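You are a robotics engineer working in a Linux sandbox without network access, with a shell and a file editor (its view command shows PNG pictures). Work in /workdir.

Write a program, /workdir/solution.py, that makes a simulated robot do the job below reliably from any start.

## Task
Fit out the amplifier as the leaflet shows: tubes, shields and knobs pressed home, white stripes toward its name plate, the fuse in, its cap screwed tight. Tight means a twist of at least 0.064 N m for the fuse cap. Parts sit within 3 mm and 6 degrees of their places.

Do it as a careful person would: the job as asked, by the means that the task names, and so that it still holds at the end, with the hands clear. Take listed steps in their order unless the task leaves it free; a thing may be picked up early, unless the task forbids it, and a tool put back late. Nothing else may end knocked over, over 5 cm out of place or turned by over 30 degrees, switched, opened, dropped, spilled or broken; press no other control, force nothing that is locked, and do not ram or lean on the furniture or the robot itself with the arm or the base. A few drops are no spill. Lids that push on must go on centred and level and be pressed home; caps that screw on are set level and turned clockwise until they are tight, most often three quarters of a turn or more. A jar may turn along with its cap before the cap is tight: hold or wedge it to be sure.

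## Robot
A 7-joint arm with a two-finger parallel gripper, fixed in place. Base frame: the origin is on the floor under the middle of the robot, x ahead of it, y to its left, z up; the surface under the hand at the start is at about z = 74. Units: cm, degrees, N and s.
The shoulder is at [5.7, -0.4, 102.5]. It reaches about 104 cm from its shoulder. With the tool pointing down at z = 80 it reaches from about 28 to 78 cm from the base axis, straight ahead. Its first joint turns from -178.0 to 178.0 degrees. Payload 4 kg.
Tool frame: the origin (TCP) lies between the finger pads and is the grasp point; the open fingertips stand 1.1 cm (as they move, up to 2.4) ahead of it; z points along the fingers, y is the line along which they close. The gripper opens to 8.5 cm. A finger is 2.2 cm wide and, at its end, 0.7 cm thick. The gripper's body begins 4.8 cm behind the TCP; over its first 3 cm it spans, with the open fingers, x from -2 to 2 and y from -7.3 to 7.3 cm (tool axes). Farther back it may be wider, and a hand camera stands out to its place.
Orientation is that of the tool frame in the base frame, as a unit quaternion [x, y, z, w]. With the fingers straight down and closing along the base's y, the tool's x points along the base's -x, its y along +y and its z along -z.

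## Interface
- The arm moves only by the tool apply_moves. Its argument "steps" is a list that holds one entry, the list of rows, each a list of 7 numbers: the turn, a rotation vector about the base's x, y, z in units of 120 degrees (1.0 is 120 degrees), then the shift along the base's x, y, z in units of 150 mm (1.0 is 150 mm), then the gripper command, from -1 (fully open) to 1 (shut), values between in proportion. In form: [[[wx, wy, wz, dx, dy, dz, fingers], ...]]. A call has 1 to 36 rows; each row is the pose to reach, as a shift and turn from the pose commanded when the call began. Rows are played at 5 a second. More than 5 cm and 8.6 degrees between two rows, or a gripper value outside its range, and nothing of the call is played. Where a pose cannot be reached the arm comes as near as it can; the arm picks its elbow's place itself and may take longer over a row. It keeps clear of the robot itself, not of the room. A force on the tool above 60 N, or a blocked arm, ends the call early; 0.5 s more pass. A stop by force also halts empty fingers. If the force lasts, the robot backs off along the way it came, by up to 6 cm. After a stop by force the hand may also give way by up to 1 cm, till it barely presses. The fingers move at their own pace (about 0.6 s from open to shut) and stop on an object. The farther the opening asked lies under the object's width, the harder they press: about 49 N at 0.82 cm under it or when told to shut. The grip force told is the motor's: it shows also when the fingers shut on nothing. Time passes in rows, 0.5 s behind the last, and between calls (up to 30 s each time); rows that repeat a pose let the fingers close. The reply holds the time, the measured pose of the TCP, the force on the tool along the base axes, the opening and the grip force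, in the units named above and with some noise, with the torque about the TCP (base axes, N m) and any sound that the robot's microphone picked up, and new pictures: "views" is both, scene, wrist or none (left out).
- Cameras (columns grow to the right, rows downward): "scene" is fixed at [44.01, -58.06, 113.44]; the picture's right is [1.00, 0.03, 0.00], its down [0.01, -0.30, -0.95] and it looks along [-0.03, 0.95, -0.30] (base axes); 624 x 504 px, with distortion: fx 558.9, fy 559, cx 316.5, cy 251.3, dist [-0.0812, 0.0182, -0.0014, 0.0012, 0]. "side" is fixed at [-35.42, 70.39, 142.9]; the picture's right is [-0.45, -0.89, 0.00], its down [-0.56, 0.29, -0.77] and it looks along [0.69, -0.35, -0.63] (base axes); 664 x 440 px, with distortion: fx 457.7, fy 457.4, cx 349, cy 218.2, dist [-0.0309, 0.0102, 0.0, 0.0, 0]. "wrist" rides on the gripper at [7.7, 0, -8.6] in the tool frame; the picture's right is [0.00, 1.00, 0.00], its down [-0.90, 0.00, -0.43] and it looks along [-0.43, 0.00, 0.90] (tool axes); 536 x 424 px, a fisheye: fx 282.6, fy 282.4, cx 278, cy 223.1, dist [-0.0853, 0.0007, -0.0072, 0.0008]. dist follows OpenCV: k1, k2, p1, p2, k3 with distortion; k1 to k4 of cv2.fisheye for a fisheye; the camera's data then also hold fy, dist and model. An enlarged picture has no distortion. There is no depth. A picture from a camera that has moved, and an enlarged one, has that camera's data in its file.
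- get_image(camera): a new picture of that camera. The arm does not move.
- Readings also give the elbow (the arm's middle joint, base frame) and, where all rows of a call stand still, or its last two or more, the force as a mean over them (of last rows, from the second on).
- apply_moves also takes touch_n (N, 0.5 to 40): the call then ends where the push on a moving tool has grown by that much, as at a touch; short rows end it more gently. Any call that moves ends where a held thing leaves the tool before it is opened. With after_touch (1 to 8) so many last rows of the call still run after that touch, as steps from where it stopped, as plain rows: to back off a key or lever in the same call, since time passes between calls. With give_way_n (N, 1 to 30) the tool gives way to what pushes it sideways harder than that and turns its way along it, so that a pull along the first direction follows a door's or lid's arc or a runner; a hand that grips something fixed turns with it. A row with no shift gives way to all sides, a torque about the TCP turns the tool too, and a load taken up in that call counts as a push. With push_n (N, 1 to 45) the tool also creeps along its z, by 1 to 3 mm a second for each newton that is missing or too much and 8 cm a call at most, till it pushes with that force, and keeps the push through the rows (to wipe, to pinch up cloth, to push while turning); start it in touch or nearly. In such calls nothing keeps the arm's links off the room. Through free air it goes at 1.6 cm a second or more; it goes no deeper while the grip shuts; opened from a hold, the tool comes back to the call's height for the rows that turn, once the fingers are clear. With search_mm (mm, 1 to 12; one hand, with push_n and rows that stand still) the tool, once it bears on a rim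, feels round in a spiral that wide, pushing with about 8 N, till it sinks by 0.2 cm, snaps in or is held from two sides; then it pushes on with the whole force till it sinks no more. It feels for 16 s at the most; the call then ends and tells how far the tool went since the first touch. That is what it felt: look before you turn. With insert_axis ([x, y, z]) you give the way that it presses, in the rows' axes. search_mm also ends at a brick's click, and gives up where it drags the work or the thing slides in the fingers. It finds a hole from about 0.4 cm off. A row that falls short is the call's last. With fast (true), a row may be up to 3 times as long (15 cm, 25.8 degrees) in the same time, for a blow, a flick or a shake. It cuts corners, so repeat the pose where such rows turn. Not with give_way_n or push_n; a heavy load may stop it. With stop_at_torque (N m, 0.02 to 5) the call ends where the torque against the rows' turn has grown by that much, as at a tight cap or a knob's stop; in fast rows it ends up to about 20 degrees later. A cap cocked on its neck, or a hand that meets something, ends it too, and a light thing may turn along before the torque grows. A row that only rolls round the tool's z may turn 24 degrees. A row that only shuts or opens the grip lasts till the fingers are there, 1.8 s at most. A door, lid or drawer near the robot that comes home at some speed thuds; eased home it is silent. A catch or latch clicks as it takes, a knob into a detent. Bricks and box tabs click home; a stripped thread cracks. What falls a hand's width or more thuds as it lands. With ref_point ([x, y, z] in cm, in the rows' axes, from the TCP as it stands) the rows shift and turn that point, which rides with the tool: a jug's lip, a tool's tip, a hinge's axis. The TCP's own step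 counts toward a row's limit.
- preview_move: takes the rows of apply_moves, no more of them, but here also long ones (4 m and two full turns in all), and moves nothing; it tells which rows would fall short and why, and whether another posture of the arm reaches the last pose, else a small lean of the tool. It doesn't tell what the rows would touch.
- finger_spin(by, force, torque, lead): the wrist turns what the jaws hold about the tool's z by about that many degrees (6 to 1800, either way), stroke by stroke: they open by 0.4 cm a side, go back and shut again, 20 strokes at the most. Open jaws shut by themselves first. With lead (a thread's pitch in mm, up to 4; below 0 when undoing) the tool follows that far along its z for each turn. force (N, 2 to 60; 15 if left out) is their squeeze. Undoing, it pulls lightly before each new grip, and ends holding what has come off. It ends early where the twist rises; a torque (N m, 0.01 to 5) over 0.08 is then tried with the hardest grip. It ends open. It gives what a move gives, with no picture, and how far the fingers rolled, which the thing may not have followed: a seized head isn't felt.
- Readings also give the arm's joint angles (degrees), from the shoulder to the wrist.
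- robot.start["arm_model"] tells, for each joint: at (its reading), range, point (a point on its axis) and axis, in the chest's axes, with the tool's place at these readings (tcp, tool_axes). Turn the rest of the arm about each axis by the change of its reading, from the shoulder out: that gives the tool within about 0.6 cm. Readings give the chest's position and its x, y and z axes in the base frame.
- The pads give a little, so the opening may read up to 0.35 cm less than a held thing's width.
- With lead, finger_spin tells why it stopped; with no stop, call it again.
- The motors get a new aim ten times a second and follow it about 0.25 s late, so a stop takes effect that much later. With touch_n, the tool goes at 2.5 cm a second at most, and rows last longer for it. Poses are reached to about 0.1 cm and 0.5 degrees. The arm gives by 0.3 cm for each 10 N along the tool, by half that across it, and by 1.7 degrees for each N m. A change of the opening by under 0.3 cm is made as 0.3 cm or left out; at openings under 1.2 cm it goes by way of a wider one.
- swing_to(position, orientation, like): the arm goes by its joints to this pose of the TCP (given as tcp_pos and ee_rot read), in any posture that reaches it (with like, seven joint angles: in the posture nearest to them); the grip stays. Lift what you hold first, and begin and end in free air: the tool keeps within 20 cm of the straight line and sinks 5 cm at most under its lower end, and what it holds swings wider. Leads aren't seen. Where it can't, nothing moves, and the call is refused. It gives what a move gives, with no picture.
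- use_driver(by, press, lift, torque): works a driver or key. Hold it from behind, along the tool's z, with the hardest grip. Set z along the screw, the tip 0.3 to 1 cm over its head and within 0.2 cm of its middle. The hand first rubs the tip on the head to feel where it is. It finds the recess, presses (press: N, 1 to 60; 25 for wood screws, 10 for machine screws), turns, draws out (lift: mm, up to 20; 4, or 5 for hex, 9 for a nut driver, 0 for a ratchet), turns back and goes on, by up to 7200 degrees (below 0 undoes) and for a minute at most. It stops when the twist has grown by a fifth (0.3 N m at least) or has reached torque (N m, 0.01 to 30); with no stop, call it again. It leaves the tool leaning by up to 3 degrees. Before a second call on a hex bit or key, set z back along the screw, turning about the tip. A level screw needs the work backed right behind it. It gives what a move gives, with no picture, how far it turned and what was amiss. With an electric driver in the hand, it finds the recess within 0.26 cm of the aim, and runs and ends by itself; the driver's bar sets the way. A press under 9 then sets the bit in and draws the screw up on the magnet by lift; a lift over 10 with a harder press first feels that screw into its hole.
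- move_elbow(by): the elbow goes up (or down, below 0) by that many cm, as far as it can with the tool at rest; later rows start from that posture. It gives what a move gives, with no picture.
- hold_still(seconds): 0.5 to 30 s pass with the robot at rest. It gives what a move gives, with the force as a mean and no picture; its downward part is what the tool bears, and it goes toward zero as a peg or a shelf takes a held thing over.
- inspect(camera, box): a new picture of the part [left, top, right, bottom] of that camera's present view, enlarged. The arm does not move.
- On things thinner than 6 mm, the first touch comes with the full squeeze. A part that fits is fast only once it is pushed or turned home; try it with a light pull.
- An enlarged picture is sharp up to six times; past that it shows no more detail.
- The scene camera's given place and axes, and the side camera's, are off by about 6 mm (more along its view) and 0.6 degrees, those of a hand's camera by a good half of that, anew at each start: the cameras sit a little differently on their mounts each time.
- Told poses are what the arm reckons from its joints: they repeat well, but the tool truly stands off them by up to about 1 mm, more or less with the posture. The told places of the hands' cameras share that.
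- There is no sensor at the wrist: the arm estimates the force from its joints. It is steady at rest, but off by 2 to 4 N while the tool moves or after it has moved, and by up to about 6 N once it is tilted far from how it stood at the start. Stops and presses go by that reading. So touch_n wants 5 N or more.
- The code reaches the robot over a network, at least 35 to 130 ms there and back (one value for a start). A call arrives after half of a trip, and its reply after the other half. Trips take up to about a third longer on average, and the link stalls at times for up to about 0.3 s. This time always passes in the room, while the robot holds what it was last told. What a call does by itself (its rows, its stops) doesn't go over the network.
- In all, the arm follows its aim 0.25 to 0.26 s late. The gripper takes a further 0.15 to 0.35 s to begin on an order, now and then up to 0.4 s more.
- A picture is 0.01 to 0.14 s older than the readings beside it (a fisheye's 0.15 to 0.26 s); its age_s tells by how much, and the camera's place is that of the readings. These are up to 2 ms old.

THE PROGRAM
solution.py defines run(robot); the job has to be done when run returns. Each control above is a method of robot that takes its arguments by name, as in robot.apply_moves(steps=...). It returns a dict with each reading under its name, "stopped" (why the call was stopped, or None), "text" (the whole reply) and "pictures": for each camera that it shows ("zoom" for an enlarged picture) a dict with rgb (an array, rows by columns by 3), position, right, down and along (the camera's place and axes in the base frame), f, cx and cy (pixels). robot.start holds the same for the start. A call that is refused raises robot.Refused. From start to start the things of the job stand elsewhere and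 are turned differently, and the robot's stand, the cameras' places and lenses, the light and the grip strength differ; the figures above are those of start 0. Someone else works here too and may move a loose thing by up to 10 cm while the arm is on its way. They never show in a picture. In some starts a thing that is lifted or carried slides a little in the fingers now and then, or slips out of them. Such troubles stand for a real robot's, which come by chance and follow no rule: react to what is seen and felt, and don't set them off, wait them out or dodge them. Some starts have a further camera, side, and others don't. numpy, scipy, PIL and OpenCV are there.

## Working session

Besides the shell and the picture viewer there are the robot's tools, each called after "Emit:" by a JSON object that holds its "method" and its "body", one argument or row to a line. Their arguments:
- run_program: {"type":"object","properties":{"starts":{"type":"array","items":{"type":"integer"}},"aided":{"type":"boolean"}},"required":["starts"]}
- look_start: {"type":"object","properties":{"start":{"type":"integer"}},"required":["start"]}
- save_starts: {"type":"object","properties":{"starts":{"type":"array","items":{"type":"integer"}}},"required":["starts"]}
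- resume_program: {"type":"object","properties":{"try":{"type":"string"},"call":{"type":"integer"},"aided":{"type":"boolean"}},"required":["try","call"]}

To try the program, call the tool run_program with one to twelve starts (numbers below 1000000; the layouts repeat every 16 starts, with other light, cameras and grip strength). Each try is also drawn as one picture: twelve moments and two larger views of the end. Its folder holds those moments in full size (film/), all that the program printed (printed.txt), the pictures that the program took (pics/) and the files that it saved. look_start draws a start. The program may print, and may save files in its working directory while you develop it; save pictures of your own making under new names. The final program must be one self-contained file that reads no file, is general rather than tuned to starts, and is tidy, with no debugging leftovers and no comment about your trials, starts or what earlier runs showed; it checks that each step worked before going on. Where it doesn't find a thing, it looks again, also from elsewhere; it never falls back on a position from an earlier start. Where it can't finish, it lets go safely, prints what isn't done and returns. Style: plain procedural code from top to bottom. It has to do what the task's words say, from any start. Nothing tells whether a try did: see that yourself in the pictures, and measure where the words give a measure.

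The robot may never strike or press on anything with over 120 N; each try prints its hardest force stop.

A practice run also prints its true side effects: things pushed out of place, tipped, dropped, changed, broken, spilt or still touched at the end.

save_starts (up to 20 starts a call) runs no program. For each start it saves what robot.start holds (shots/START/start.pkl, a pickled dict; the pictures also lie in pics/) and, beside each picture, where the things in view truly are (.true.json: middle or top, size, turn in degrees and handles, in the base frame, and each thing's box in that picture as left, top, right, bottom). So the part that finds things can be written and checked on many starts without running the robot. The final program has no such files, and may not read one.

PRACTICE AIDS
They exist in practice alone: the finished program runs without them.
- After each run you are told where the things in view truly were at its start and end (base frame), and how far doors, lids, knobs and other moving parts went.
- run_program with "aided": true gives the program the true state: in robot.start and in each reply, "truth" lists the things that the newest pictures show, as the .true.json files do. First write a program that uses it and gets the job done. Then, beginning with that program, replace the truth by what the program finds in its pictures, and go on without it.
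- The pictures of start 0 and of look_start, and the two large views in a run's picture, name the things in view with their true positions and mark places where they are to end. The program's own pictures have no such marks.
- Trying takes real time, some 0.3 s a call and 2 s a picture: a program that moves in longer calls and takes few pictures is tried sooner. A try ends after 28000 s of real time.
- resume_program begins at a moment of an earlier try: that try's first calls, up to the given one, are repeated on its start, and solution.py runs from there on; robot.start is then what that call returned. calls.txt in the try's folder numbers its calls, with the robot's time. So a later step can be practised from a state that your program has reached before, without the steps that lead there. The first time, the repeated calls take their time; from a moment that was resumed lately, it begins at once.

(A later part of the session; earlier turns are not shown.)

```bash
cd /workdir && cat src/60_parts.py
```

```text
# ---------------------------------------------------------------- finding the parts

def middle(shape, frame):
    return place(frame, shape.length / 2 * EZ)


def tilt(frame):
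    return angle(frame[..., :3, 2], EZ)


def end_for_end(shape, frame):
    return frame @ shift(shape.length * EZ) @ turn(EX, 180)


def laid_flat(job, shape, frame):
    """The pose of a lying part set flat on the surface under it, if it nearly is."""
    centre = middle(shape, frame)
    rise = surface_height(job, centre[None])[0] + shape.radius - centre[2]
    if abs(rise) > 0.25 or abs(tilt(frame) - 90) > 7:
        return frame
    return shift(centre + rise * EZ) @ turn(EZ, bearing(frame[:3, 2])) @ turn(EY, 90) @ shift(-shape.length / 2 * EZ)


def colour_map(shot, colour):
    """From -1 to about 1 for each pixel: how well it shows that colour. Red is rare here, and counts for more."""
    if colour not in shot.fields:
        red, green, blue = np.moveaxis(cv2.GaussianBlur(shot.rgb, (0, 0), 1.0) + 3, 2, 0)
        brightest = np.maximum(np.maximum(red, green), blue)
        level = np.median(brightest)
        shot.fields[colour] = np.clip({
            "black": lambda: (0.62 - brightest / level) / 0.15,
            "metal": lambda: np.minimum(brightest / level - 0.4, blue / brightest - 0.45) / 0.15,
            "red": lambda: (0.47 - green / red) / 0.12,
            "yellow": lambda: np.minimum(0.45 - blue / green, green / red - 0.5) / 0.1,
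        }[colour](), -1, 1.3 if colour == "red" else 1).astype(np.float32)
    return shot.fields[colour]


def painted_spots(shape, eye):
    """For each painted piece that the eye sees: its colour and points on it."""
    spokes = ring(np.arange(0, 360, 30))
    for (foot, head, lower, upper), colour in shape.paint:
        share = np.array([0.2, 0.5, 0.8])[:, None, None]
        points = spokes * (lower + share * (upper - lower)) + (foot + share * (head - foot)) * EZ
        facing = np.sum(unit(spokes * (head - foot) + (lower - upper) * EZ) * unit(eye - points), axis=-1)
        if np.any(facing > 0.3):
            yield colour, points[facing > 0.3]


def part_outline(job, shape, screens):
    return visible_outline(job, lambda eye: round_outline(shape, eye, min(0.25, shape.radius / 4)), screens)


def part_match(job, shots, shape, frame, screens):
    """From about 0 to 1: how well the shots show such a part at this pose, by its edges and its colours."""
    frames = in_cameras(job, shots, frame)
    edges = outline_matches(shots, part_outline(job, shape, screens), frames)
    colours = [np.ones(1)]
    for shot, seen in zip(shots, frames):
        for colour, points in painted_spots(shape, inverse(seen)[:3, 3]):
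            points = points[in_view(job, shot, place(frame, points), screens)]
            colours.append(sample(colour_map(shot, colour), project(shot, place(seen, points))))
    return edges.sum() / (len(edges) + 8) - 0.2 * (1 - np.concatenate(colours).mean())


def fit_part(job, shots, shape, frame, screens, reaches, spread=(0.5, 0.5, 0.5, 10, 10, 10), axes=np.eye(4)):
    """The part's pose near the given one that suits the shots best, and its match.

    spread tells how far it may have shifted along, and turned about, these axes through its middle.
    """
    pivot = pose(axes[:3, :3], middle(shape, frame))
    local = inverse(pivot) @ frame
    values = fit_outline(shots, part_outline(job, shape, screens),
                         lambda values: in_cameras(job, shots, pivot @ twist(values) @ local), spread, reaches)
    frame = pivot @ twist(values) @ local
    return frame, part_match(job, shots, shape, frame, screens)


def refit(job, shot, shape, frames, screens, spread, axes=np.eye(4), margin=0.2):
    """The part's pose and match in one shot: near the first of these poses, unless another wins by the margin."""
    seen = inverse(camera_pose(job, shot)) @ frames
    points, directions = part_outline(job, shape, screens)(shot, seen[0])
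    if len(points) < 5:
        return frames[0], 0.0
    pixels, normals = drawn(shot, place(seen, points[::2]), directions[::2] @ np.swapaxes(seen[:, :3, :3], 1, 2))
    rough = edge_match(shot, pixels, normals, round(0.06 * shot.focus[0] / seen[0, 2, 3])).mean(axis=1)
    best = fit_part(job, [shot], shape, frames[0], screens, [0.3, 0.2, 0.1, 0.06], spread, axes)
    least = best[1] + margin
    for _ in range(3 if least < 0.6 else 0):
        frame = frames[np.argmax(rough)]
        rough[(distance(frames, frame) < 0.35) & (angle(frames[:, :3, 2], frame[:3, 2]) < 9)] = -1
        frame, match = fit_part(job, [shot], shape, frame, screens, [0.15, 0.1, 0.08, 0.06], spread, axes)
        if match > least:
            best, least = (frame, match), match
    return best


def resting_turns(shape):
    """Ways in which the part may be turned where it rests, with its middle at the origin."""
    tilts = [30, 60, 90, 105, 125, 150] if shape.length < 3 * shape.radius else [76, 90, 104]
    ways = grid(tilts, np.linspace(0, 360, int(5 * shape.length) + 8, endpoint=False))
    ways = np.vstack([ways, grid([0] if shape.holes else [0, 180], [0])])
    return turn(EZ, ways[:, 1]) @ turn(EY, ways[:, 0]) @ shift(-shape.length / 2 * EZ)


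def rough_matches(views, shape, frame, middles):
    """Roughly how well the part, so turned, suits the views (shot, to camera, blur) at each of these nearby middles."""
    centre, matches = np.median(middles, axis=0), 0
    for shot, to_camera, blur in views:
        seen = to_camera @ shift(centre) @ frame
        eye = inverse(seen)[:3, 3]
        points, directions = round_outline(shape, eye, 0.22 * np.sqrt(shape.length * shape.radius))
        pixels, normals = drawn(shot, place(seen, points), directions @ seen[:3, :3].T)
        slides = (project(shot, place(to_camera, middles)) - project(shot, place(to_camera, centre)))[:, None]
        matches = matches + blur / 2 * edge_match(shot, pixels + slides, normals, blur).mean(axis=1)
        colours = [sample(colour_map(shot, colour), project(shot, place(seen, points[::2])) + slides)
                   for colour, points in painted_spots(shape, eye)]
        matches -= 0.2 * (1 - np.hstack(colours).mean(axis=1)) if colours else 0
    return matches


def rough_poses(job, shots, shape, point, span, things):
    """For each way of resting, the free spots near the point where the part suits the shots best: (match, pose)."""
    keel = np.array([[max(lower, upper), 0, height] for foot, head, lower, upper in shape.hull
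                     for height in np.linspace(foot, head, int((head - foot) / 1.5) + 2)])
    views = [(shot, to_camera, round(0.15 * shot.focus[0] / place(to_camera, point)[2]))
             for shot, to_camera in zip(shots, in_cameras(job, shots, np.eye(4)))]
    free = point + grid(*[np.arange(-6, 6.1, 0.25)] * 2, [0])
    free[:, 2] = surface_height(job, free)
    free = free[clearance(things, (free + EZ)[:, None]) > 0.4]
    shares = [-0.3, 0, 0.3] if shape.length > 6 else [0]
    for frame in resting_turns(shape):
        for share in shares:
            offsets = (free - point - share * shape.length * frame[:3, 2])[:, :2]
            spots = free[np.linalg.norm(offsets, axis=1) < span + 0.42 * shape.length / len(shares)]
            if len(spots):
                underside = spots[:, None] + place(frame, keel)
                middles = spots + np.max(surface_height(job, underside) - underside[..., 2], axis=1)[:, None] * EZ
                matches = rough_matches(views, shape, frame, middles)
                yield matches.max(), shift(middles[np.argmax(matches)]) @ frame


def overlap(shape, frame, things):
    """How deep the part's core reaches into the things."""
    axis = place(frame, np.outer(np.linspace(0.6, shape.length - 0.6, 9), EZ))
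    return 0.5 * min(shape.radius, 1.0) - clearance(things, axis[None])[0]


def borne_up(job, shape, frame):
    """Whether both halves of the part have a surface under them, so that it does not hang in the air."""
    halves = place(frame, np.outer(np.linspace(0, shape.length, 8), EZ))[:, None] + 0.4 * ring(np.arange(0, 360, 45))
    support = surface_height(job, halves).reshape(2, -1).max(axis=1).min()
    return place(frame, hull_points(shape))[:, 2].min() < support + 1.3


def ranked(found):
    """Sightings (match, kind, pose) with the best first; a long part explains more than a short one."""
    return sorted(found, key=lambda sighting: (0.2 - sighting[0]) * SHAPES[sighting[1]].length ** 0.6)


def sightings(job, shots, kinds, point, span, without=()):
    """Fitted poses of such parts at rest within span of the point, clear of all that is known, the best first."""
    things, reaches = obstacles(job, without), [0.8, 0.7, 0.6, 0.5, 0.4, 0.3, 0.25, 0.2, 0.12, 0.08]
    found = []
    for kind in sorted(set(kinds)):
        shape = SHAPES[kind]
        tried = []
        for _, frame in sorted(rough_poses(job, shots, shape, point, span, things), key=lambda guess: -guess[0]):
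            new = all(angle(frame[:3, 2], other[:3, 2]) > 25 or distance(frame, other) > 2 for other in tried)
            if len(tried) < (10 if new else 5):
                tried.append(frame)
                frame, match = fit_part(job, shots, shape, frame, things, reaches)
                if overlap(shape, frame, things) < 0 and borne_up(job, shape, frame):
                    found.append((match, kind, frame))
    return ranked(found)


def oddness(job, shot, spots, things):
    """How little the surfaces at these spots look bare in the shot, from 0 to 1; -1 where it does not show them."""
    to_camera = inverse(camera_pose(job, shot))
    brightness = np.log(cv2.GaussianBlur(shot.rgb, (0, 0), 1.2).sum(axis=2) + 30)
    contrast = cv2.morphologyEx(brightness, cv2.MORPH_GRADIENT, np.ones((5, 5)))
    odd = np.maximum(np.clip((contrast - 0.12) / 0.15, 0, 1), np.clip(colour_map(shot, "black"), 0, 1) / 4)
    shown = in_view(job, shot, spots + 0.1 * EZ, things, border=8)
    return np.where(shown, sample(odd, project(shot, place(to_camera, spots))), -1)


def odd_places(job, shots, low, high, highest):
    """Places of an area (in the amplifier's frame) where the shots show something unexplained, the oddest first."""
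    xs, ys = np.arange(low[0], high[0], 0.3), np.arange(low[1], high[1], 0.3)
    spots = place(job.amp, grid(xs, ys, [0]))
    spots[:, 2] = surface_height(job, spots)
    levels = spots[:, 2].reshape(len(xs), len(ys))
    plain = (ndimage.morphological_gradient(levels, 3) == 0) & (levels < highest)
    for hole in place(job.amp, BIG_HOLES + SMALL_HOLES + FUSE_HOLES):
        plain &= np.linalg.norm(spots - hole, axis=1).reshape(levels.shape) > 1.3
    things = [(frame, half + 0.15 * is_round, is_round) for frame, half, is_round in obstacles(job)]
    total, weight = np.zeros(levels.shape), np.zeros(levels.shape)
    for shot in shots:
        odd = oddness(job, shot, spots, things).reshape(levels.shape)
        steepness = unit(shot.told[:3, 3] - spots)[:, 2].reshape(levels.shape) ** 20
        trust = ndimage.binary_erosion(odd >= 0) * plain * steepness
        total, weight = total + trust * odd, weight + trust
    density = (ndimage.gaussian_filter(total / (weight + 1e-6), 2.5)
               / (0.3 + 0.7 * ndimage.gaussian_filter(1.0 * (weight > 1e-6), 2.5)))
    peaks = np.flatnonzero((density == ndimage.maximum_filter(density, 9)) & (density > 0.12))
    return [(density.flat[peak], spots[peak] + EZ) for peak in peaks[np.argsort(-density.flat[peaks])]]


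def in_hole(job, shape, hole):
    return job.amp @ shift(np.array(hole) - shape.sink * EZ)


def standing_sightings(job, shots, kinds, point=None):
    """Fitted poses of such parts in the holes made for them (near the point, if given), the best first.

    Only slanting views count: from straight above, an empty hole looks too much like a part's top.
    """
    things = obstacles(job)
    found = []
    for kind in sorted(set(kinds)):
        shape = SHAPES[kind]
        for frame in (in_hole(job, shape, hole) for hole in shape.holes):
            if point is not None and np.linalg.norm((frame[:3, 3] - point)[:2]) > 3:
                continue
            ends = place(frame, np.outer([shape.sink + 0.3, shape.length], EZ))
            slanting = [shot for shot in shots
                        if angle((shot.told - frame)[:3, 3], EZ) > 12 and in_view(job, shot, ends, things).all()]
            fits = [fit_part(job, [shot], shape, frame, things, [0.25, 0.15, 0.1], (0.1, 0.1, 0.03, 0.7, 0.7, 1))
                    for shot in slanting]
            if fits:
                found.append((np.mean([match for _, match in fits]), kind, frame))
    return sorted(found, key=lambda sighting: -sighting[0])


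def missing_kinds(job):
    """The kinds of parts that the job needs and whose places are not known."""
    missing = [kind for kind, _ in STEPS]
    for part in job.parts:
        missing.remove(part.kind)
    return missing


def loose_parts(job, kind):
    return [part for part in job.parts if part.kind == kind and not part.fitted]


def known_parts(job):
    return [thing for part in job.parts for thing in hull_drums(part.shape, part.pose)]


def accept(job, found):
    """Takes sure sightings of missing parts into the list of parts; it asks more where closer looks have shown none."""
    for match, kind, frame in found:
        shape = SHAPES[kind]
        misses = sum(lost == kind and np.linalg.norm(point - middle(shape, frame)) < 0.7 for lost, point in job.losses)
        if (match > SURE_MATCH + 0.1 * max(misses - 1, 0) and kind in missing_kinds(job)
                and overlap(shape, frame, known_parts(job)) < 0):
            job.parts.append(SimpleNamespace(kind=kind, shape=shape, pose=frame, former=[], tries=0,
                                             unchecked=False, fitted=False))
            log(job, "found", kind, round(match, 2), where(job, job.parts[-1])) if SHAPES[kind].length > 4 else None


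def survey(job, low, high):
    """Pictures from above of an area of the amplifier's frame, lane by lane, as far as the arm reaches."""
    xs, ys = (np.linspace(start, end, 2 * int(np.ceil((end - start) / 23)) + 1)[1::2] for start, end in zip(low, high))
    shots = []
    for lane, y in enumerate(ys):
        for x in xs[::-1 if lane % 2 else 1]:
            with suppress(Trouble):
                shots.append(look_at(job, place(job.amp, [x, y, 76]), 16, 37, eagerness=2))
    return shots


def unexplained(job, spot):
    return clearance(known_parts(job), spot[None, None])[0] > 0.9


def close_looks(job, spot, sides):
    shots = []
    for side in sides:
        shots.append(look_at(job, spot, 7.5, 25, side, shots))
    return shots


def check_holes(job, shots, low, high):
    """Finds missing parts that stand in the holes of an area: in the shots, else by close looks."""
    accept(job, standing_sightings(job, shots, missing_kinds(job)))
    for hole in SMALL_HOLES + BIG_HOLES + FUSE_HOLES:
        kinds = [kind for kind in missing_kinds(job) if hole in SHAPES[kind].holes]
        spot, aside = place(job.amp, hole) + EZ, 0.45 * job.amp[:3, 1]
        if kinds and unexplained(job, spot) and np.all((np.array(low) < hole[:2]) & (np.array(high) > hole[:2])):
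            with suppress(Trouble):
                accept(job, standing_sightings(job, close_looks(job, spot, [EZ + aside, EZ - aside]), kinds, spot))


def is_short(part):
    return part.shape.length < 4


def identify_parts(job, shots, low, high, highest):
    """Finds missing parts in an area that the shots show: in their holes, then by close looks at all that is odd.

    Any dark patch can pass for a cap or a knob, so the short parts are chosen anew after each look,
    and the oddest places are all looked at before they count as found.
    """
    check_holes(job, shots, low, high)
    before, found, visited = len(job.parts), [], []
    for least in (0.55, 0.4, 0.25):
        places = [spot for density, spot in odd_places(job, shots, low, high, highest) if density > least][:20]
        while places and (missing_kinds(job) or least > 0.5 and any(map(is_short, job.parts[before:]))):
            spot = places.pop(int(np.argmin(np.linalg.norm(places - job.aim[:3, 3], axis=1))) if least > 0.5 else 0)
            if unexplained(job, spot) and all(np.linalg.norm(spot - other) > 1.5 for other in visited):
                visited.append(spot)
                with suppress(Trouble):
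                    close = close_looks(job, spot, [EZ, EZ])
                    job.parts[before:] = [part for part in job.parts[before:] if not is_short(part)]
                    accept(job, standing_sightings(job, close, missing_kinds(job), spot))
                    sure = [seen for seen in sightings(job, close, missing_kinds(job), spot, 1.6)
                            if seen[0] > SURE_MATCH]
                    found += sure[:1] + [seen for seen in sure[1:] if seen[0] > CLEAR_MATCH]
                    accept(job, ranked(found))
                    log(job, "seen", np.round(place(inverse(job.amp), spot), 1), [(kind, round(match, 2)) for match, kind, _ in sure])
        if not missing_kinds(job):
            break
    log(job, "listed", [(part.kind, where(job, part)) for part in job.parts[before:] if part.shape.length < 4])


def take_stock(job):
    """Surveys the table: the leaflet and the basket, which the hand has to keep clear of, and all the parts."""
    shots = survey(job, *WORK_AREA)
    align_amplifier(job, shots)
    amp = job.amp
    back = [look_at(job, place(amp, [x, 28, 86]), 24, 42, amp[:3, :3] @ [0, -0.6, 1]) for x in (-8, 14)]
    leaflet = find_polygon(job, back + shots[-4:-1], LEAFLET_FACE,
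                           np.arange(-30, 30), np.arange(15, 34, 0.7), np.arange(-24, 25, 2))
    side = [look_at(job, place(amp, [52, 18, 80]), 24, 42)]
    basket = find_polygon(job, side + shots[4:7], BASKET_RIM,
                          np.arange(44, 66, 0.8), np.arange(5, 32, 0.8), np.arange(-90, 90, 3))
    if leaflet is None:
        job.bystanders = [box(amp, (-40, 40), (20, 80), (0, 101))]
    else:
        job.bystanders = [box(leaflet @ shift(LEAFLET_FACE[0] * EZ) @ turn(EX, -30), (-21, 21), (0, 9), (-0.3, 30.1))]
    if basket is None:
        job.bystanders += [box(amp, (38, 80), (2, 60), (0, 86))]
    else:
        job.bystanders += [box(basket, (-12.6, 12.6), (-15.6, 15.6), (0, 83)),
                           box(basket, (-10, 10), (-12, 12), (0, 86))]
    job.unexplored = [box(amp, (-80, 80), (-40, 40), (0, 82))]
    identify_parts(job, shots, *WORK_AREA, highest=78)
    job.unexplored = []


def scan(job, low, high):
    if missing_kinds(job):
        identify_parts(job, survey(job, low, high), low, high, highest=82)


def comb(job):
    """Looks closely all round where the missing parts were lost, since a small one hardly shows in a survey."""
    points = [point for kind, point in job.losses if kind in missing_kinds(job)][-3:]
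    spots, found = [], []
    for spot in (point + step for point in points for step in grid([-7.5, 0, 7.5], [-7.5, 0, 7.5], [0])):
        spot[2] = surface_height(job, spot[None])[0] + 1
        if all(np.linalg.norm(spot - other) > 3 for other in spots):
            spots.append(spot)
            with suppress(Trouble):
                found += sightings(job, close_looks(job, spot, [EZ, EZ]), missing_kinds(job), spot, 4.2)
    log(job, "combed", len(spots), [(kind, round(match, 2), np.round(place(inverse(job.amp), frame[:3, 3]), 1).tolist()) for match, kind, frame in ranked(found)[:6]])
    accept(job, ranked(found))


def search(job):
    """Seeks the missing parts: round where one was lost, all over the work area, more closely, and farther out."""
    low, high = np.array(WORK_AREA)
    set_fingers(job, FULL_OPENING)
    job.unexplored = [box(job.amp, (-80, 80), (-40, 40), (0, 82))]
    if job.lost_near is not None:
        spot = place(inverse(job.amp), job.lost_near)[:2]
        scan(job, spot - 11.4, spot + 11.4)
    scan(job, low, high)
    comb(job)
    scan(job, low - 14, high + (14, 4))
    job.unexplored, job.lost_near = [], None
```

```bash
cd /workdir && cat src/85_fitting.py src/90_main.py; cat dev/bench.py; cat tmp/k5.py tmp/k6.py
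```

```text
# ---------------------------------------------------------------- fitting a part

def press_home(job, move):
    """Presses the held part home till it snaps in, and lets go; what slides in the grip is pressed from above."""
    part = job.held
    for force in (14, 22, 30, 37):
        if "snap" not in job.heard and height_over(job, move.goal) > -0.35:
            push(job, force, 6)
            state(job, f"push {force}")
    push(job, 2, 5)
    state(job, "unloaded")
    let_go(job, move.opening)
    part.pose = move.goal
    if "snap" not in job.heard:
        upright = turn(np.cross(job.aim[:3, 2], -EZ), np.degrees(1.0)) @ job.aim
        tool = pose(upright[:3, :3], place(part.pose, (part.shape.length + fingertip_reach(0) + 0.7) * EZ))
        glide(job, shift(EZ) @ tool)
        set_fingers(job, 0)
        glide(job, shift(-1.3 * EZ) @ tool, step=0.15, touch_n=6)
        state(job, "on top")
        push(job, 45, 9)
        state(job, "pressed")
        push(job, 2, 5)
        glide(job, shift(EZ) @ tool, step=1.0)
    if "snap" not in job.heard:
        raise Trouble(f"the {part.kind} did not snap home")


def screw_tight(job, move):
    """Screws the held cap down till it stays tight, and lets go."""
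    cap, job.held = job.held, None
    cap.pose, tight, turns = move.goal, 0, 0
    for _ in range(6):
        if tight < 2:
            note(job, job.robot.finger_spin(by=1200, force=15, torque=CAP_TORQUE, lead=CAP_PITCH))
            log(job, "spin", job.reading["fingers rolled"], job.reading["strokes"], job.reading["stopped"], np.round(height_over(job, move.goal), 2), job.heard)
            tight = tight + 1 if "torque" in (job.reading["stopped"] or "") else 0
            turns += job.reading["fingers rolled"] / 360
    job.opening = job.reading["finger_gap"]
    glide(job, over(cap, job.aim, job.opening), step=1.0)
    if tight < 2 or turns * CAP_PITCH / 10 < CAP_TRAVEL / 2:
        raise Trouble("the fuse cap did not screw down tight")


def check_place(job, part, home):
    """Looks at the part in its place: is it there, straight, with its stripe to the name plate?"""
    part.pose, screens = home, obstacles(job, [part] + [other for other in job.parts if distance(other.pose, home) < 1])
    part.unchecked = True
    set_fingers(job, FULL_OPENING)
    shot = look_at_part(job, part, stripe_side(part))
    part.unchecked = False
    frame, match = fit_part(job, [shot], SHAPES[part.kind], home, screens, [0.3, 0.2, 0.1, 0.06],
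                            (0.1, 0.1, 0.1, 1, 1, 1))
    part.pose = pose(home[:3, :3], frame[:3, 3])
    if part.shape.stripe:
        find_stripe(job, [shot], part, screens)
        part.pose = stood_straight(job, shot, part.shape, part.pose)
    log(job, "check", round(match, 2), np.round((inverse(home) @ frame)[:3, 3], 2), np.round(tilt(frame), 1), where(job, part))
    if match < FAINT_MATCH or np.any(np.abs(frame - home)[:3, 3] > (0.5, 0.5, 0.3)) or tilt(frame) > 5:
        raise Trouble(f"the {part.kind} does not sit in its place")
    if part.shape.stripe and (not part.shape.stripe_seen or angle(part.pose[:3, 0], home[:3, 0]) > 4):
        raise Trouble(f"the {part.kind}'s stripe does not face the name plate")
    part.pose, part.fitted = home, True


def install(job, move, spot, home):
    """Fits the held part in its place."""
    part = job.held
    tops = [other.pose[2, 3] + other.shape.length for other in job.parts
            if other.fitted and distance(other.pose, home) < 2]
    job.heard = ""
    start = shift(CAP_TRAVEL * EZ * (part.kind == "fuse cap")) @ move.goal
    depth = max([spot[2]] + tops) - start[2, 3]
    if not (bring_down(job, start, depth) or bring_down(job, start, depth)):
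        glide(job, holding_at(job, start, depth + 2), step=0.5)
        raise Trouble(f"the {part.kind} did not go in")
    if part.kind == "fuse":
        let_go(job, move.opening)
    elif part.kind == "fuse cap":
        screw_tight(job, move)
    else:
        press_home(job, move)
    check_place(job, part, home)


def make_room(job, part):
    """Moves the nearest loose part out of this one's way."""
    others = [other for other in job.parts if other is not part and not other.fitted]
    gaps = [np.linalg.norm(middle(other.shape, other.pose) - middle(part.shape, part.pose)) for other in others]
    if not any(gaps[index] < 14 and relocate(job, others[index]) for index in np.argsort(gaps)):
        raise Trouble(f"there is no way to take the {part.kind}")


def teeters(job, part):
    """Whether a light part lies where a slight roll would take it over an edge."""
    if part.shape.holes or abs(tilt(part.pose) - 90) > 5:
        return False
    spots = middle(part.shape, part.pose) + np.outer([-0.6, 0.6], np.cross(part.pose[:3, 2], EZ))
    return np.any(surface_height(job, spots) < spots[:, 2] - part.shape.radius - 0.6)


def secure_edges(job):
    """Takes parts that teeter on the board's edges to safety, since any touch of the board may set them rolling.

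    Those nearest to the table's front edge go first.
    """
    for _ in range(3):
        parts = [part for part in job.parts if teeters(job, part)]
        if parts:
            log(job, "===== secure", [part.kind for part in parts])
            with attempt(job):
                tidy_up(job)
                relocate(job, min(parts, key=lambda part: place(inverse(job.amp), middle(part.shape, part.pose))[1]))


def advance(job, part, spot, home):
    """Brings the part one move nearer to its place, or into it."""
    keep(f"state_{job.reading['t']:06.1f}.pkl", job)
    if part.unchecked:
        return check_place(job, part, home)
    if job.troubled or tilt(part.pose) > 8 or part.shape.stripe:
        locate(job, part)
    move = plan_move(job, part, home)
    if move is None:
        return make_room(job, part)
    log(job, "move: pitch", round(angle(move.grasp[:3, 2], -EZ)), "cost", round(move.cost, 1), "open", round(move.opening - move.width, 2), "to", np.round((inverse(job.amp) @ move.goal)[:3, 3], 1), "tilt", round(tilt(move.goal)))
    take(job, part, move)
    if distance(move.goal, home) < 0.1:
        install(job, move, spot, home)
    else:
        put_down(job, move.goal, move.opening)


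def fit_out(job, kind, spot):
    """Does one step of the leaflet, with new tries where something goes wrong."""
    log(job, "=====", kind, spot)
    home = job.amp @ shift([spot[0], spot[1], SHAPES[kind].seat])
    for _ in range(16):
        with attempt(job):
            tidy_up(job)
            if not loose_parts(job, kind):
                search(job)
            parts = loose_parts(job, kind)
            if not parts:
                break
            part = min(parts, key=lambda part: (distance(part.pose, home) > 2, part.tries // 6, tilt(part.pose) > 8,
                                                distance(part.pose, job.aim)))
            part.tries += 1
            advance(job, part, spot, home)
            if part.fitted:
                return
    raise Trouble(f"no {kind} could be found and fitted")


# ---------------------------------------------------------------- the job

def start_job(robot):
    start = robot.start
    job = SimpleNamespace(robot=robot, arm={name: np.array(value, float) for name, value in start["arm_model"].items()},
                          chest=pose(np.array(start["chest axes"]).T, start["chest position"]), opening=FULL_OPENING,
                          camera_error=np.eye(4), heard="", amp=None, parts=[], held=None, in_hand=None, lost_near=None,
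                          troubled=False, bystanders=[], refused=[], losses=[], offsets=[],
                          unexplored=[box(np.eye(4), (-200, 200), (-200, 200), (0, 100.5))])
    job.shoulder = place(job.chest, job.arm["point"][1])
    note(job, start)
    job.lens = read_picture(job, start["pictures"]["wrist"])
    return job


def withdraw(job):
    """Sets down what the hand may still hold, and takes it clear of everything."""
    for tries in range(5):
        with suppress(Trouble, job.robot.Refused):
            if job.held and tries > 2:
                set_straight_down(job)
            recover(job)
            return climb(job)


def run(robot):
    job = start_job(robot)
    steps = list(STEPS)
    try:
        find_amplifier(job)
        take_stock(job)
        if missing_kinds(job):
            search(job)
        keep("stock.pkl", job)
        secure_edges(job)
        while steps:
            kind, (_, spot) = steps[0]
            fit_out(job, kind, spot)
            del steps[0]
        print("The amplifier is fitted out.")
    except (Trouble, robot.Refused) as trouble:
        print(f"Stopped: {trouble}. Not fitted: {', '.join(kind for kind, _ in steps)}.")
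    withdraw(job)


"""cases(prefix): close looks of the first stock-taking, with the parts that it ended with"""
exec(open('/workdir/dev/off.py').read())
def cases(prefix):
    for run in sorted(glob.glob(f'/workdir/runs/{prefix}_*')):
        if not os.path.exists(run+'/stock.pkl'): continue
        d=pickle.load(open(run+'/stock.pkl','rb'))
        times=[float(l.split()[1]) for l in open(run+'/calls.txt') if l.split()[3]=='inspect']; fs=pictures_of(run)
        for line in open(run+'/log.txt'):
            if '=====' in line: break
            m=re.match(r'\s*([\d.]+) seen \[(.*?)\]',line)
            if m:
                i=int(np.argmin(np.abs(np.array(times)-float(m[1]))))
                yield SimpleNamespace(run=run,t=float(m[1]),spot=np.array(m[2].split(),float),files=fs[i-1:i+1],offset=np.mean(d['offsets'],axis=0))
def setup(c):
    job=load_stock(c.run+'/stock.pkl'); job.offset=c.offset
    spot=place(job.amp,c.spot)
    near=[p for p in job.parts if clearance(hull_drums(p.shape,p.pose),spot[None,None])[0]<0.9]
    near.sort(key=lambda p: clearance(hull_drums(p.shape,p.pose),spot[None,None])[0])
    part=near[0] if near else None
    job.parts=[p for p in job.parts if p is not part]
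    return job,[load_png(job,f) for f in c.files],spot,part
exec(open('/workdir/dev/bench.py').read())
sys.path.insert(0,'/workdir/dev'); import seen_at
for run in sorted(glob.glob(f'/workdir/runs/{sys.argv[1]}_*')):
    d=pickle.load(open(run+'/stock.pkl','rb')); job=load_stock(run+'/stock.pkl'); job.offset=np.mean(d['offsets'],axis=0)
    job.parts=[]; spot=place(job.amp,FUSE_HOLES[0])+EZ
    fs=[(f,t) for f,t in seen_at.aimed(run.split('/')[-1],spot,0.06) if t<d['t']] or [(f,t) for f,t in seen_at.pics(run.split('/')[-1]) if t<d['t']]
    out=[]
    for f,t in seen_at.pics(run.split('/')[-1]):
        if t>d['t']: break
        c=json.load(open(f[:-4]+'.json'))
        if np.linalg.norm(np.array(c['position'])-spot)<30:
            s=load_png(job,f); u=project(s,place(inverse(camera_pose(job,s)),spot))
            if np.abs(u-268).max()<40: out.append((t,[round(float(m),2) for m,_,_ in standing_sightings(job,[s],['fuse'],spot)]))
    L=[l.split() for l in open(run+'/log.txt')]; i=[k for k,w in enumerate(L) if w[1:3]==['=====','fuse']][0]
    print(run[-3:],out,[' '.join(w[1:4]) for w in L[i:i+14] if w[1] in('last','held','check','located')])
exec(open('/workdir/dev/bench.py').read())
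sys.path.insert(0,'/workdir/dev'); import seen_at
for run in sorted(glob.glob(f'/workdir/runs/{sys.argv[1]}_*')):
    d=pickle.load(open(run+'/stock.pkl','rb')); job=load_stock(run+'/stock.pkl'); job.offset=np.mean(d['offsets'],axis=0)
    job.parts=[]; spot=place(job.amp,FUSE_HOLES[0])+EZ; out=[]
    for i,(f,t) in enumerate(seen_at.pics(run.split('/')[-1])[:27]):
        s=load_png(job,f); r=standing_sightings(job,[s],['fuse'],spot)
        if r: out.append((i,round(float(r[0][0]),2),round(float(np.linalg.norm(s.told[:3,3]-spot)))))
    print(run[-3:],out)
```

```bash
cd /workdir && cat src/80_handling.py; grep -n "SURE_MATCH\|CLEAR_MATCH\|FAINT_MATCH" src/*.py; cat dev/edit.py dev/off.py dev/common.py
```

```text
# ---------------------------------------------------------------- handling a part

def picture_size(shape):
    return max(shape.length / 2, shape.radius) + 1.3


def look_at_part(job, part, side, earlier=()):
    return look_at(job, middle(part.shape, part.pose), picture_size(part.shape) + 0.7, 17 + part.shape.length / 2,
                   side, earlier, [part], eagerness=2)


def stripe_side(part, heading=0):
    """The way to look at an upright part's stripe from."""
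    return EZ + 0.65 * part.pose[:3, :3] @ ring(heading - 90)


def locate(job, part):
    """Measures the part's pose from two sides, and finds its stripe."""
    shape, screens = SHAPES[part.kind], obstacles(job, [part])
    set_fingers(job, FULL_OPENING)
    for _ in range(2):
        if tilt(part.pose) > 8:
            sides = [EZ + 0.5 * part.pose[:3, 2], EZ - 0.5 * part.pose[:3, 2]]
        else:
            sides = [stripe_side(part, -35), stripe_side(part, 35)] if shape.holes and shape.stripe else [EZ, EZ]
        shots, point = [], middle(shape, part.pose)
        for side in sides:
            shots.append(look_at_part(job, part, side, shots))
        frame, match = fit_part(job, shots, shape, part.pose, screens, [0.3, 0.2, 0.12, 0.08])
        log(job, "located", part.kind, round(match, 2), np.round(distance(frame, part.pose), 2))
        for other_match, _, other in sightings(job, shots, [part.kind], point, 1.0, [part])[:1]:
            if other_match > match + 0.03:
                log(job, "better", round(other_match, 2), np.round(distance(frame, other), 2), np.round(angle(frame[:3, 2], other[:3, 2])))
                frame, match = other, other_match
        if part.kind == "shield":
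            frame, match = max((fit_part(job, shots, shape, way, screens, [0.2, 0.12, 0.08])
                                for way in (frame, end_for_end(shape, frame))), key=lambda fit: fit[1])
        if match < SURE_MATCH:
            lose(job, part, point, f"the {part.kind} is not where it was")
        part.pose = frame
        if np.linalg.norm(middle(shape, frame) - point) < 1.5:
            break
    if shape.stripe:
        find_stripe(job, shots, part, screens)
        while tilt(part.pose) < 8 and not part.shape.stripe_seen and len(shots) < 4:
            shots.append(look_at_part(job, part, stripe_side(part), shots))
            find_stripe(job, shots, part, screens)
    if tilt(part.pose) < 8:
        part.pose = stood_straight(job, shots[0], part.shape, part.pose)
    elif lies_thin(part):
        part.pose = laid_flat(job, shape, part.pose)
    log(job, where(job, part))
    record(job, shots, part.pose, part)


def over(part, tool, opening):
    """The tool's pose lifted, in the plane of its pads, till the fingertips are a little higher than the part."""
    rise = place(part.pose, hull_points(part.shape))[:, 2].max() + 0.8 - place(tool, fingertips(opening))[:, 2].min()
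    way = EZ - tool[2, 1] * tool[:3, 1]
    return shift(rise * way / way[2]) @ tool


def unscrew(job):
    """Turns the gripped cap off the fuse holder, and keeps hold of it."""
    for _ in range(4):
        note(job, job.robot.finger_spin(by=-1200, force=15, torque=2 * CAP_TORQUE, lead=-CAP_PITCH))
        log(job, "unscrewed", job.reading["fingers rolled"], job.reading["finger_gap"], job.reading["stopped"])
        if job.reading["finger_gap"] < SHAPES["fuse cap"].width + 0.3:
            return
    job.opening = job.reading["finger_gap"]
    raise Trouble("the fuse cap did not come off")


def take(job, part, move):
    """Grips the part as planned, after a last look at it from just above, and lifts it."""
    shape = part.shape
    set_fingers(job, move.opening)
    travel(job, over(part, part.pose @ move.grasp, move.opening))
    shot = snap(job, middle(shape, part.pose), picture_size(shape))
    slides = np.vstack([[0, 0, 0], grid(*[np.arange(-0.6, 0.61, 0.1)] * 2, [0])])
    frame, match = refit(job, shot, shape, shift(slides) @ part.pose, obstacles(job, [part]),
                         (0.15, 0.15, 0.02, 0.3, 0.3, 3))
    log(job, "last look", round(match, 2), np.round((frame - part.pose)[:3, 3], 2), np.round(turn_between(part.pose, frame), 1))
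    if match < FAINT_MATCH:
        raise Trouble(f"the {part.kind} does not show under the hand")
    part.pose = stood_straight(job, shot, shape, frame) if tilt(frame) < 8 else frame
    record(job, shot, part.pose, part)
    tool = part.pose @ move.grasp
    if not glide(job, over(part, tool, move.opening), tool, step=0.6, touch_n=12):
        state(job, "met")
        job.refused.append(tool)
        raise Trouble(f"the hand met something on its way down to the {part.kind}")
    if lies_thin(part):
        glide(job, shift(-0.6 * EZ) @ tool, step=0.07, touch_n=6)
        state(job, "felt down")
    rest(job)
    job.in_hand = shift(place(inverse(tool_pose(job)), tool[:3, 3]) * [1, 0, 1]) @ inverse(move.grasp)
    set_fingers(job, 0)
    rest(job)
    log(job, "shut", job.reading["finger_gap"], job.reading["grasp_force"], job.reading["wrist_force"], np.round((tool_pose(job) - tool)[:3, 3], 2))
    if not move.width - 0.45 < job.reading["finger_gap"] < max(move.width, 2 * shape.radius) + 0.25:
        job.refused.append(tool)
        set_fingers(job, move.opening)
        raise Trouble(f"the fingers missed the {part.kind}")
    if part.kind == "fuse cap" and distance(part.pose, job.amp @ shift(FUSE_HOLDER)) < 2:
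        unscrew(job)
        tool = job.aim
    job.held = part
    part.former.append(part.pose)
    glide(job, shift((shape.sink + 1.5) * EZ) @ tool, step=0.8)
    measure_held(job)


def fit_held(job, shot, shape, in_hand):
    """The held part's pose and match in the shot. It slides most easily along the fingers, so that is tried first."""
    tool, slides, screens = shot_tool(shot), np.arange(-1.2, 2.41, 0.15), obstacles(job)
    for slips, margin in ((grid([0], slides, [0]), 0.07),
                          (grid(np.arange(-0.9, 0.91, 0.15), slides, np.arange(-24, 25, 6)), 0.2)):
        slips = np.vstack([[0, 0, 0], slips])
        frames = tool @ shift(slips[:, :2] @ [EX, EZ]) @ turn(EY, slips[:, 2]) @ in_hand
        frame, match = refit(job, shot, shape, frames, screens, (0.04, 0.03, 0.1, 0.7, 1.2, 0.7), tool, margin)
        if match > 0.33:
            break
    return frame, match


def measure_held(job):
    """Measures how the part sits in the hand, also if it has slid; tells whether it was seen there."""
    shape = job.held.shape
    shot = snap(job, middle(shape, tool_pose(job) @ job.in_hand), picture_size(shape) + 0.3)
    tool = shot_tool(shot)
    frame, match = fit_held(job, shot, shape, job.in_hand)
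    record(job, shot, frame)
    log(job, "held", round(match, 2), "foot", np.round((inverse(tool) @ frame - job.in_hand)[:3, 3], 2), "turn", np.round(turn_between(job.in_hand, inverse(tool) @ frame), 1))
    if match > FAINT_MATCH:
        job.in_hand = inverse(tool) @ frame
    return match > FAINT_MATCH


def holding_at(job, goal, height=0.0):
    """The tool's pose that has the held part this high above the goal."""
    return shift(height * EZ) @ goal @ inverse(job.in_hand)


def height_over(job, goal):
    return (tool_pose(job) @ job.in_hand - goal)[2, 3]


def straighten(job, goal):
    """Sets the held part plumb, since feeling for a hole leaves it leaning; tells whether it is down in the hole."""
    measure_held(job)
    frame = job.aim @ job.in_hand
    if height_over(job, goal) > DOWN or tilt(frame) > 10:
        return False
    glide(job, holding_at(job, pose(goal[:3, :3], frame[:3, 3])), step=0.2, touch_n=8)
    state(job, "straightened")
    return True


def bring_down(job, goal, depth):
    """Takes the held part over the goal and lowers it there, the last depth of the way into a hole or over a fitting.

    Tells whether it got there.
    """
    travel(job, holding_at(job, goal, depth + 1.8))
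    measure_held(job)
    points, _ = hand_points(job.reading["finger_gap"])
    if clearance(obstacles(job), place(holding_at(job, goal), points)[None])[0] < -0.1:
        raise Trouble(f"the {job.held.kind} has slid too far in the fingers")
    glide(job, holding_at(job, goal, depth + 1.0), holding_at(job, goal, depth + 0.35), step=0.5)
    glide(job, holding_at(job, goal, -0.3), step=0.1 if depth < 3 else 0.15, touch_n=6)
    state(job, "touch")
    for options in ({}, {"search_mm": 5}) if depth else ():
        if height_over(job, goal) > DOWN:
            push(job, 8, 8, **options)
            state(job, f"nudged {options}")
            push(job, 2, 4)
            if options:
                return straighten(job, goal)
    if height_over(job, goal) > DOWN:
        measure_held(job)
    return height_over(job, goal) < (DOWN if depth else 2 * DOWN)


def let_go(job, opening):
    """Opens the fingers and lifts them off the part."""
    part, job.held = job.held, None
    part.pose = tool_pose(job) @ job.in_hand
    set_fingers(job, opening)
    glide(job, over(part, job.aim, opening), step=1.0)


def put_down(job, goal, opening):
    """Sets the held part down on a free place or in a hole made for it."""
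    part = job.held
    depth = part.shape.sink if tilt(goal) < 8 else 0
    if not (bring_down(job, goal, depth) or bring_down(job, goal, depth)):
        job.refused.append(holding_at(job, goal))
        glide(job, holding_at(job, goal, depth + 2), step=0.5)
        raise Trouble(f"the {part.kind} did not get down to its place")
    let_go(job, opening)
    if tilt(goal) < 8:
        part.pose = shift((part.pose - goal)[:3, 3] * [1, 1, 0] * (depth == 0)) @ goal


def relocate(job, part):
    """Takes the part to a free place, upright if it can; tells whether there was a way."""
    locate(job, part)
    move = plan_move(job, part)
    if move:
        take(job, part, move)
        put_down(job, move.goal, move.opening)
    return move is not None


def set_straight_down(job):
    """Lowers the held part till it touches what is under it, and lets go."""
    glide(job, shift((TABLE_TOP - job.aim[2, 3]) * EZ) @ job.aim, step=0.4, touch_n=6)
    let_go(job, job.reading["finger_gap"] + 0.6)


def set_aside(job):
    """Sets the held part down, however it sits in the hand; where no free place suits, straight down."""
    part, width = job.held, job.reading["finger_gap"]
    goals = np.array([goal @ spin for _, goal in stands(job, part) + beds(job, part) for spin in turn(EZ, ROLLS)])
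    cost = pose_costs(job, goals @ inverse(job.in_hand), width, width + 0.6, obstacles(job), 0.3) + tilt(goals) / 20
    if np.isfinite(cost.min()):
        put_down(job, goals[np.argmin(cost)], width + 0.6)
    else:
        set_straight_down(job)


def recover(job):
    """Gets the hand empty and clear after a step has failed."""
    play(job, np.array([job.aim] * 4))
    if job.held:
        set_aside(job)
    elif job.aim[2, 3] < 92:
        glide(job, shift(4 * EZ) @ job.aim, step=1.0)


def tidy_up(job):
    """After a setback: frees the hand, and seeks a part that has gone astray, since it may lie in the way."""
    if job.troubled:
        recover(job)
    if job.lost_near is not None:
        search(job)


src/30_shapes.py:100:CLEAR_MATCH, SURE_MATCH, FAINT_MATCH = 0.5, 0.38, 0.25
src/60_parts.py:257:        if (match > SURE_MATCH + 0.1 * max(misses - 1, 0) and kind in missing_kinds(job)
src/60_parts.py:320:                            if seen[0] > SURE_MATCH]
src/60_parts.py:321:                    found += sure[:1] + [seen for seen in sure[1:] if seen[0] > CLEAR_MATCH]
src/80_handling.py:38:        if match < SURE_MATCH:
src/80_handling.py:84:    if match < FAINT_MATCH:
src/80_handling.py:135:    if match > FAINT_MATCH:
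src/80_handling.py:137:    return match > FAINT_MATCH
src/85_fitting.py:59:    if match < FAINT_MATCH or np.any(np.abs(frame - home)[:3, 3] > (0.5, 0.5, 0.3)) or tilt(frame) > 5:
def sub(f, a, b):
    f = '/workdir/' + f if not f.startswith('/') else f
    s = open(f).read(); assert s.count(a) == 1, (f, s.count(a), a); open(f, 'w').write(s.replace(a, b))
"""offline helpers: exec'd on top of the library"""
import sys, pickle, json, time, glob, re, os
sys.path.insert(0, '/workdir')
for _f in sorted(glob.glob(os.environ.get('SRC', '/workdir/src') + '/*.py')):
    exec(compile(open(_f).read(), _f, 'exec'))
from mont import mont
np.set_printoptions(precision=2, suppress=True, linewidth=200)

def blank_job(start=0):
    s = pickle.load(open(f'/workdir/shots/{start % 16}/start.pkl', 'rb'))
    return start_job(SimpleNamespace(start=s))

def load_png(job, f, opening=8.5):
    c = json.load(open(f[:-4] + '.json')); c['rgb'] = cv2.imread(f)[..., ::-1]
    job.reading = dict(job.reading, finger_gap=opening)
    s = read_picture(job, c); s.name = f
    return s

def revive(job, s):
    c = dict(rgb=s.rgb, right=s.told[:3, 0], down=s.told[:3, 1], along=s.told[:3, 2], position=s.told[:3, 3], f=s.focus[0], fy=s.focus[1], cx=s.centre[0], cy=s.centre[1], dist=s.fisheye)
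    job.reading = dict(job.reading, finger_gap=s.opening)
    return read_picture(job, c)

def load_pkl(f):
    d = pickle.load(open(f, 'rb'))
    job = blank_job(); job.amp, job.camera_error, job.arm, job.chest = d['amp'], d['camera_error'], d['arm'], d['chest']
    job.shoulder = place(job.chest, job.arm['point'][1])
    return job, [revive(job, s) for s in d['shots']], d

def canvas(shot, scale=1):
    im = np.ascontiguousarray(shot.rgb[..., ::-1].astype(np.uint8))
    return cv2.resize(im, None, fx=scale, fy=scale, interpolation=cv2.INTER_CUBIC) if scale != 1 else im

def dots(im, shot, local, colour=(0, 255, 0), scale=1):
    for u in (project(shot, local) + 0.5) * scale - 0.5:
        if 0 <= u[0] < im.shape[1] - 1 and 0 <= u[1] < im.shape[0] - 1:
            im[int(round(u[1])), int(round(u[0]))] = colour
    return im

def log(job, *words): print(*words)

def where(job, part):
    frame = inverse(job.amp) @ part.pose
    return f"foot {np.round(frame[:3, 3], 2).tolist()} tilt {tilt(frame):.1f} az {bearing(frame[:3, 2]):.0f} spin {bearing(frame[:3, 0]):.1f}"

def load_stock(f):
    d = pickle.load(open(f, 'rb'))
    job = blank_job(); job.amp, job.camera_error, job.arm, job.chest, job.bystanders = d['amp'], d['camera_error'], d['arm'], d['chest'], d['bystanders']
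    job.parts = [SimpleNamespace(shape=SHAPES[p['kind']], kind=p['kind'], pose=p['pose'], fitted=p['fitted'], former=[], tries=0) for p in d['parts']]
    job.unexplored = []; job.shoulder = place(job.chest, job.arm['point'][1])
    return job

def overlay(job, shot, shape, frame, size=400, span=None, screens=(), centre=None):
    c = middle(shape, frame) if centre is None else centre
    local = place(inverse(camera_pose(job, shot)), c); u = project(shot, local)
    r = max(8, int((span or (max(shape.length / 2, shape.radius) + 0.7)) * shot.focus[0] / local[2])); k = size / (2 * r)
    M = np.array([[k, 0, size / 2 - k * u[0]], [0, k, size / 2 - k * u[1]]])
    im = cv2.warpAffine(canvas(shot), M, (size, size), flags=cv2.INTER_CUBIC)
    seen = in_cameras(job, [shot], frame)[0]
    pts, _ = part_outline(job, shape, list(screens))(shot, seen)
    for p in project(shot, place(seen, pts)) if len(pts) else ():
        cv2.circle(im, tuple(np.round((M[:, :2] @ p + M[:, 2]) * 16).astype(int).tolist()), 18, (0, 255, 0), -1, cv2.LINE_AA, 4)
    return im

def sheet(ims, cols=4, out='/workdir/tmp/a.png'):
    ims = list(ims) + [np.zeros_like(ims[0])] * (-len(ims) % cols)
    cv2.imwrite(out, np.vstack([np.hstack(ims[i:i + cols]) for i in range(0, len(ims), cols)]))


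def told_pose(job, picture):
    axes = Rotation.from_matrix(np.array([picture[name] for name in ("right", "down", "along")]).T).as_matrix()
    offset = getattr(job, 'offset', np.zeros(6))
    return shift(np.array(picture["position"]) + offset[:3]) @ turn(offset[3:]) @ pose(axes)

def pictures_of(run):
    return sorted(glob.glob(f'{run}/pics/*zoom.png'), key=lambda f: int(f.split('/')[-1].split('_')[0]))

def rec_shots(job, run, r):
    job.offset = r.get('offset', np.zeros(6))
    return [load_png(job, f, r['gap']) for f in pictures_of(run)[r['n'] - r['count']:r['n']]]

def keep(*a, **k): pass
import pickle, time


def slim(s):
    return SimpleNamespace(rgb=s.rgb.astype(np.uint8), told=s.told, opening=s.opening, focus=s.focus, centre=s.centre, fisheye=s.fisheye)


def keep(name, job, shots=(), **more):
    import resource
    more["rss"] = resource.getrusage(resource.RUSAGE_SELF).ru_maxrss // 1024
    pickle.dump(dict(shots=[slim(s) for s in shots], amp=job.amp, camera_error=job.camera_error, arm=job.arm, chest=job.chest, bystanders=job.bystanders,
                     offsets=job.offsets, t=job.reading["t"], lens=slim(job.lens), opening=job.opening, aim=job.aim, in_hand=job.in_hand,
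                     held=[i for i, p in enumerate(job.parts) if p is job.held],
                     parts=[dict({k: v for k, v in vars(p).items() if k != "shape"}, seen=p.shape.stripe_seen) for p in job.parts], **more), open(name, "wb"))


def resumed_job(robot, path):
    d = pickle.load(open(path, "rb"))
    if "lens" not in d:
        number = int(path.split("start")[1].split("/")[0])
        c = pickle.load(open(f"/workdir/shots/{number}/start.pkl", "rb"))["pictures"]["wrist"]
        d["lens"] = SimpleNamespace(told=None, opening=8.5, rgb=c["rgb"], focus=np.array([c["f"], c["fy"]]), centre=np.array([c["cx"], c["cy"]]), fisheye=c["dist"])
    job = SimpleNamespace(robot=robot, arm=d["arm"], chest=d["chest"], opening=d.get("opening", FULL_OPENING), camera_error=d["camera_error"], amp=d["amp"],
                          held=None, troubled=False, heard="", lost_near=None, in_hand=d.get("in_hand"), bystanders=d["bystanders"], refused=[], losses=[], offsets=d.get("offsets", []), unexplored=[], lens=d["lens"])
    job.shoulder = place(job.chest, job.arm["point"][1])
    job.parts = [SimpleNamespace(shape=SimpleNamespace(**{**vars(SHAPES[p["kind"]]), "stripe_seen": p.get("seen", False)}), **p) for p in d["parts"]]
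    for part in job.parts:
        part.former = getattr(part, "former", [])
    for index in d.get("held", []):
        job.held = job.parts[index]
    note(job, robot.hold_still(seconds=0.5), d.get("aim"))
    return job


def log(job, *words):
    with open("log.txt", "a") as file:
        print(f"{job.reading.get('t', 0):6.1f}", *words, file=file)


def where(job, part):
    frame = inverse(job.amp) @ part.pose
    return f"foot {np.round(frame[:3, 3], 2).tolist()} tilt {tilt(frame):.1f} az {bearing(frame[:3, 2]):.0f} spin {bearing(frame[:3, 0]):.1f}"


def state(job, label):
    r = job.reading
    foot = "" if job.held is None else np.round((inverse(job.amp) @ tool_pose(job) @ job.in_hand)[:3, 3], 2).tolist()
    log(job, label, foot, "F", r["wrist_force"], "T", r["ft_torque"], "gap", r["finger_gap"], "stop:", r["stopped"], [l for l in r["text"].split("\n")[10:] if not l.startswith(("chest", "joints allow", "elbow", "stopped in row"))])


TRUE_NAMES = {"rectifier": "rectifier tube", "power tube": "black power tube", "small tube": "small glass tube", "shield": "tube shield",
              "fuse": "glass fuse", "fuse cap": "fuse cap", "knob": "control knob"}
RECORDS, TRUTH = [], {}


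def watch(job, reply):
    TRUTH["now"] = reply.get("truth")
    TRUTH["n"] = TRUTH.get("n", 0) + 1


def record(job, shots, frame, part=None):
    part = part or job.held
    c = middle(part.shape, frame)
    true = min([t for t in TRUTH.get("now") or [] if t["name"] == TRUE_NAMES[part.kind]], key=lambda t: np.linalg.norm(t["centre"] - c), default=None)
    if true:
        log(job, "      truth: off", np.round(c - true["centre"], 2), "tilt", round(tilt(frame)), true["tilt"], "yaw", round(bearing(frame[:3, 0])), true["yaw"])
    RECORDS.append(dict(offset=np.mean(job.offsets, axis=0), n=TRUTH.get("n"), count=len(shots) if isinstance(shots, list) else 1, kind=part.kind, frame=frame, held=job.held is not None, in_hand=job.in_hand,
                        tool=tool_pose(job), true=true, t=job.reading["t"], gap=job.reading["finger_gap"], seen=part.shape.stripe_seen, camera_error=job.camera_error, amp=job.amp))
    pickle.dump(RECORDS, open("records.pkl", "wb"))
```

```bash
cd /workdir && nproc; timeout 500 python3 tmp/k6.py 050
```

```text
2
288 [(9, 0.49, 37), (10, 0.28, 37), (21, 0.4, 25), (22, 0.35, 25), (24, 0.49, 25)]
289 [(9, 0.4, 37), (10, 0.3, 38), (23, 0.4, 25)]
290 [(9, 0.42, 37), (10, 0.24, 38), (25, 0.5, 25)]
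291 [(9, 0.44, 37), (10, 0.28, 38), (25, 0.42, 25)]
292 [(9, 0.4, 37), (10, 0.22, 38), (12, 0.41, 43), (25, 0.52, 25)]
293 [(4, 0.19, 52), (9, 0.52, 37), (10, 0.18, 38), (18, 0.31, 51), (23, 0.48, 25), (24, 0.4, 25), (25, 0.51, 25), (26, 0.58, 22)]
294 [(4, 0.35, 52), (9, 0.43, 37), (10, 0.25, 38), (12, 0.43, 43)]
295 [(9, 0.58, 37), (10, 0.28, 38), (12, 0.43, 43), (17, 0.44, 50)]
296 [(9, 0.44, 37), (10, 0.26, 38), (25, 0.51, 25)]
297 [(4, 0.18, 52), (9, 0.46, 37), (10, 0.18, 38), (12, 0.41, 43), (23, 0.51, 25), (24, 0.36, 25)]
298 [(9, 0.35, 37), (10, 0.23, 38), (25, 0.51, 25)]
299 [(9, 0.38, 37), (10, 0.28, 38), (18, 0.36, 51), (25, 0.54, 25), (26, 0.49, 25)]
```

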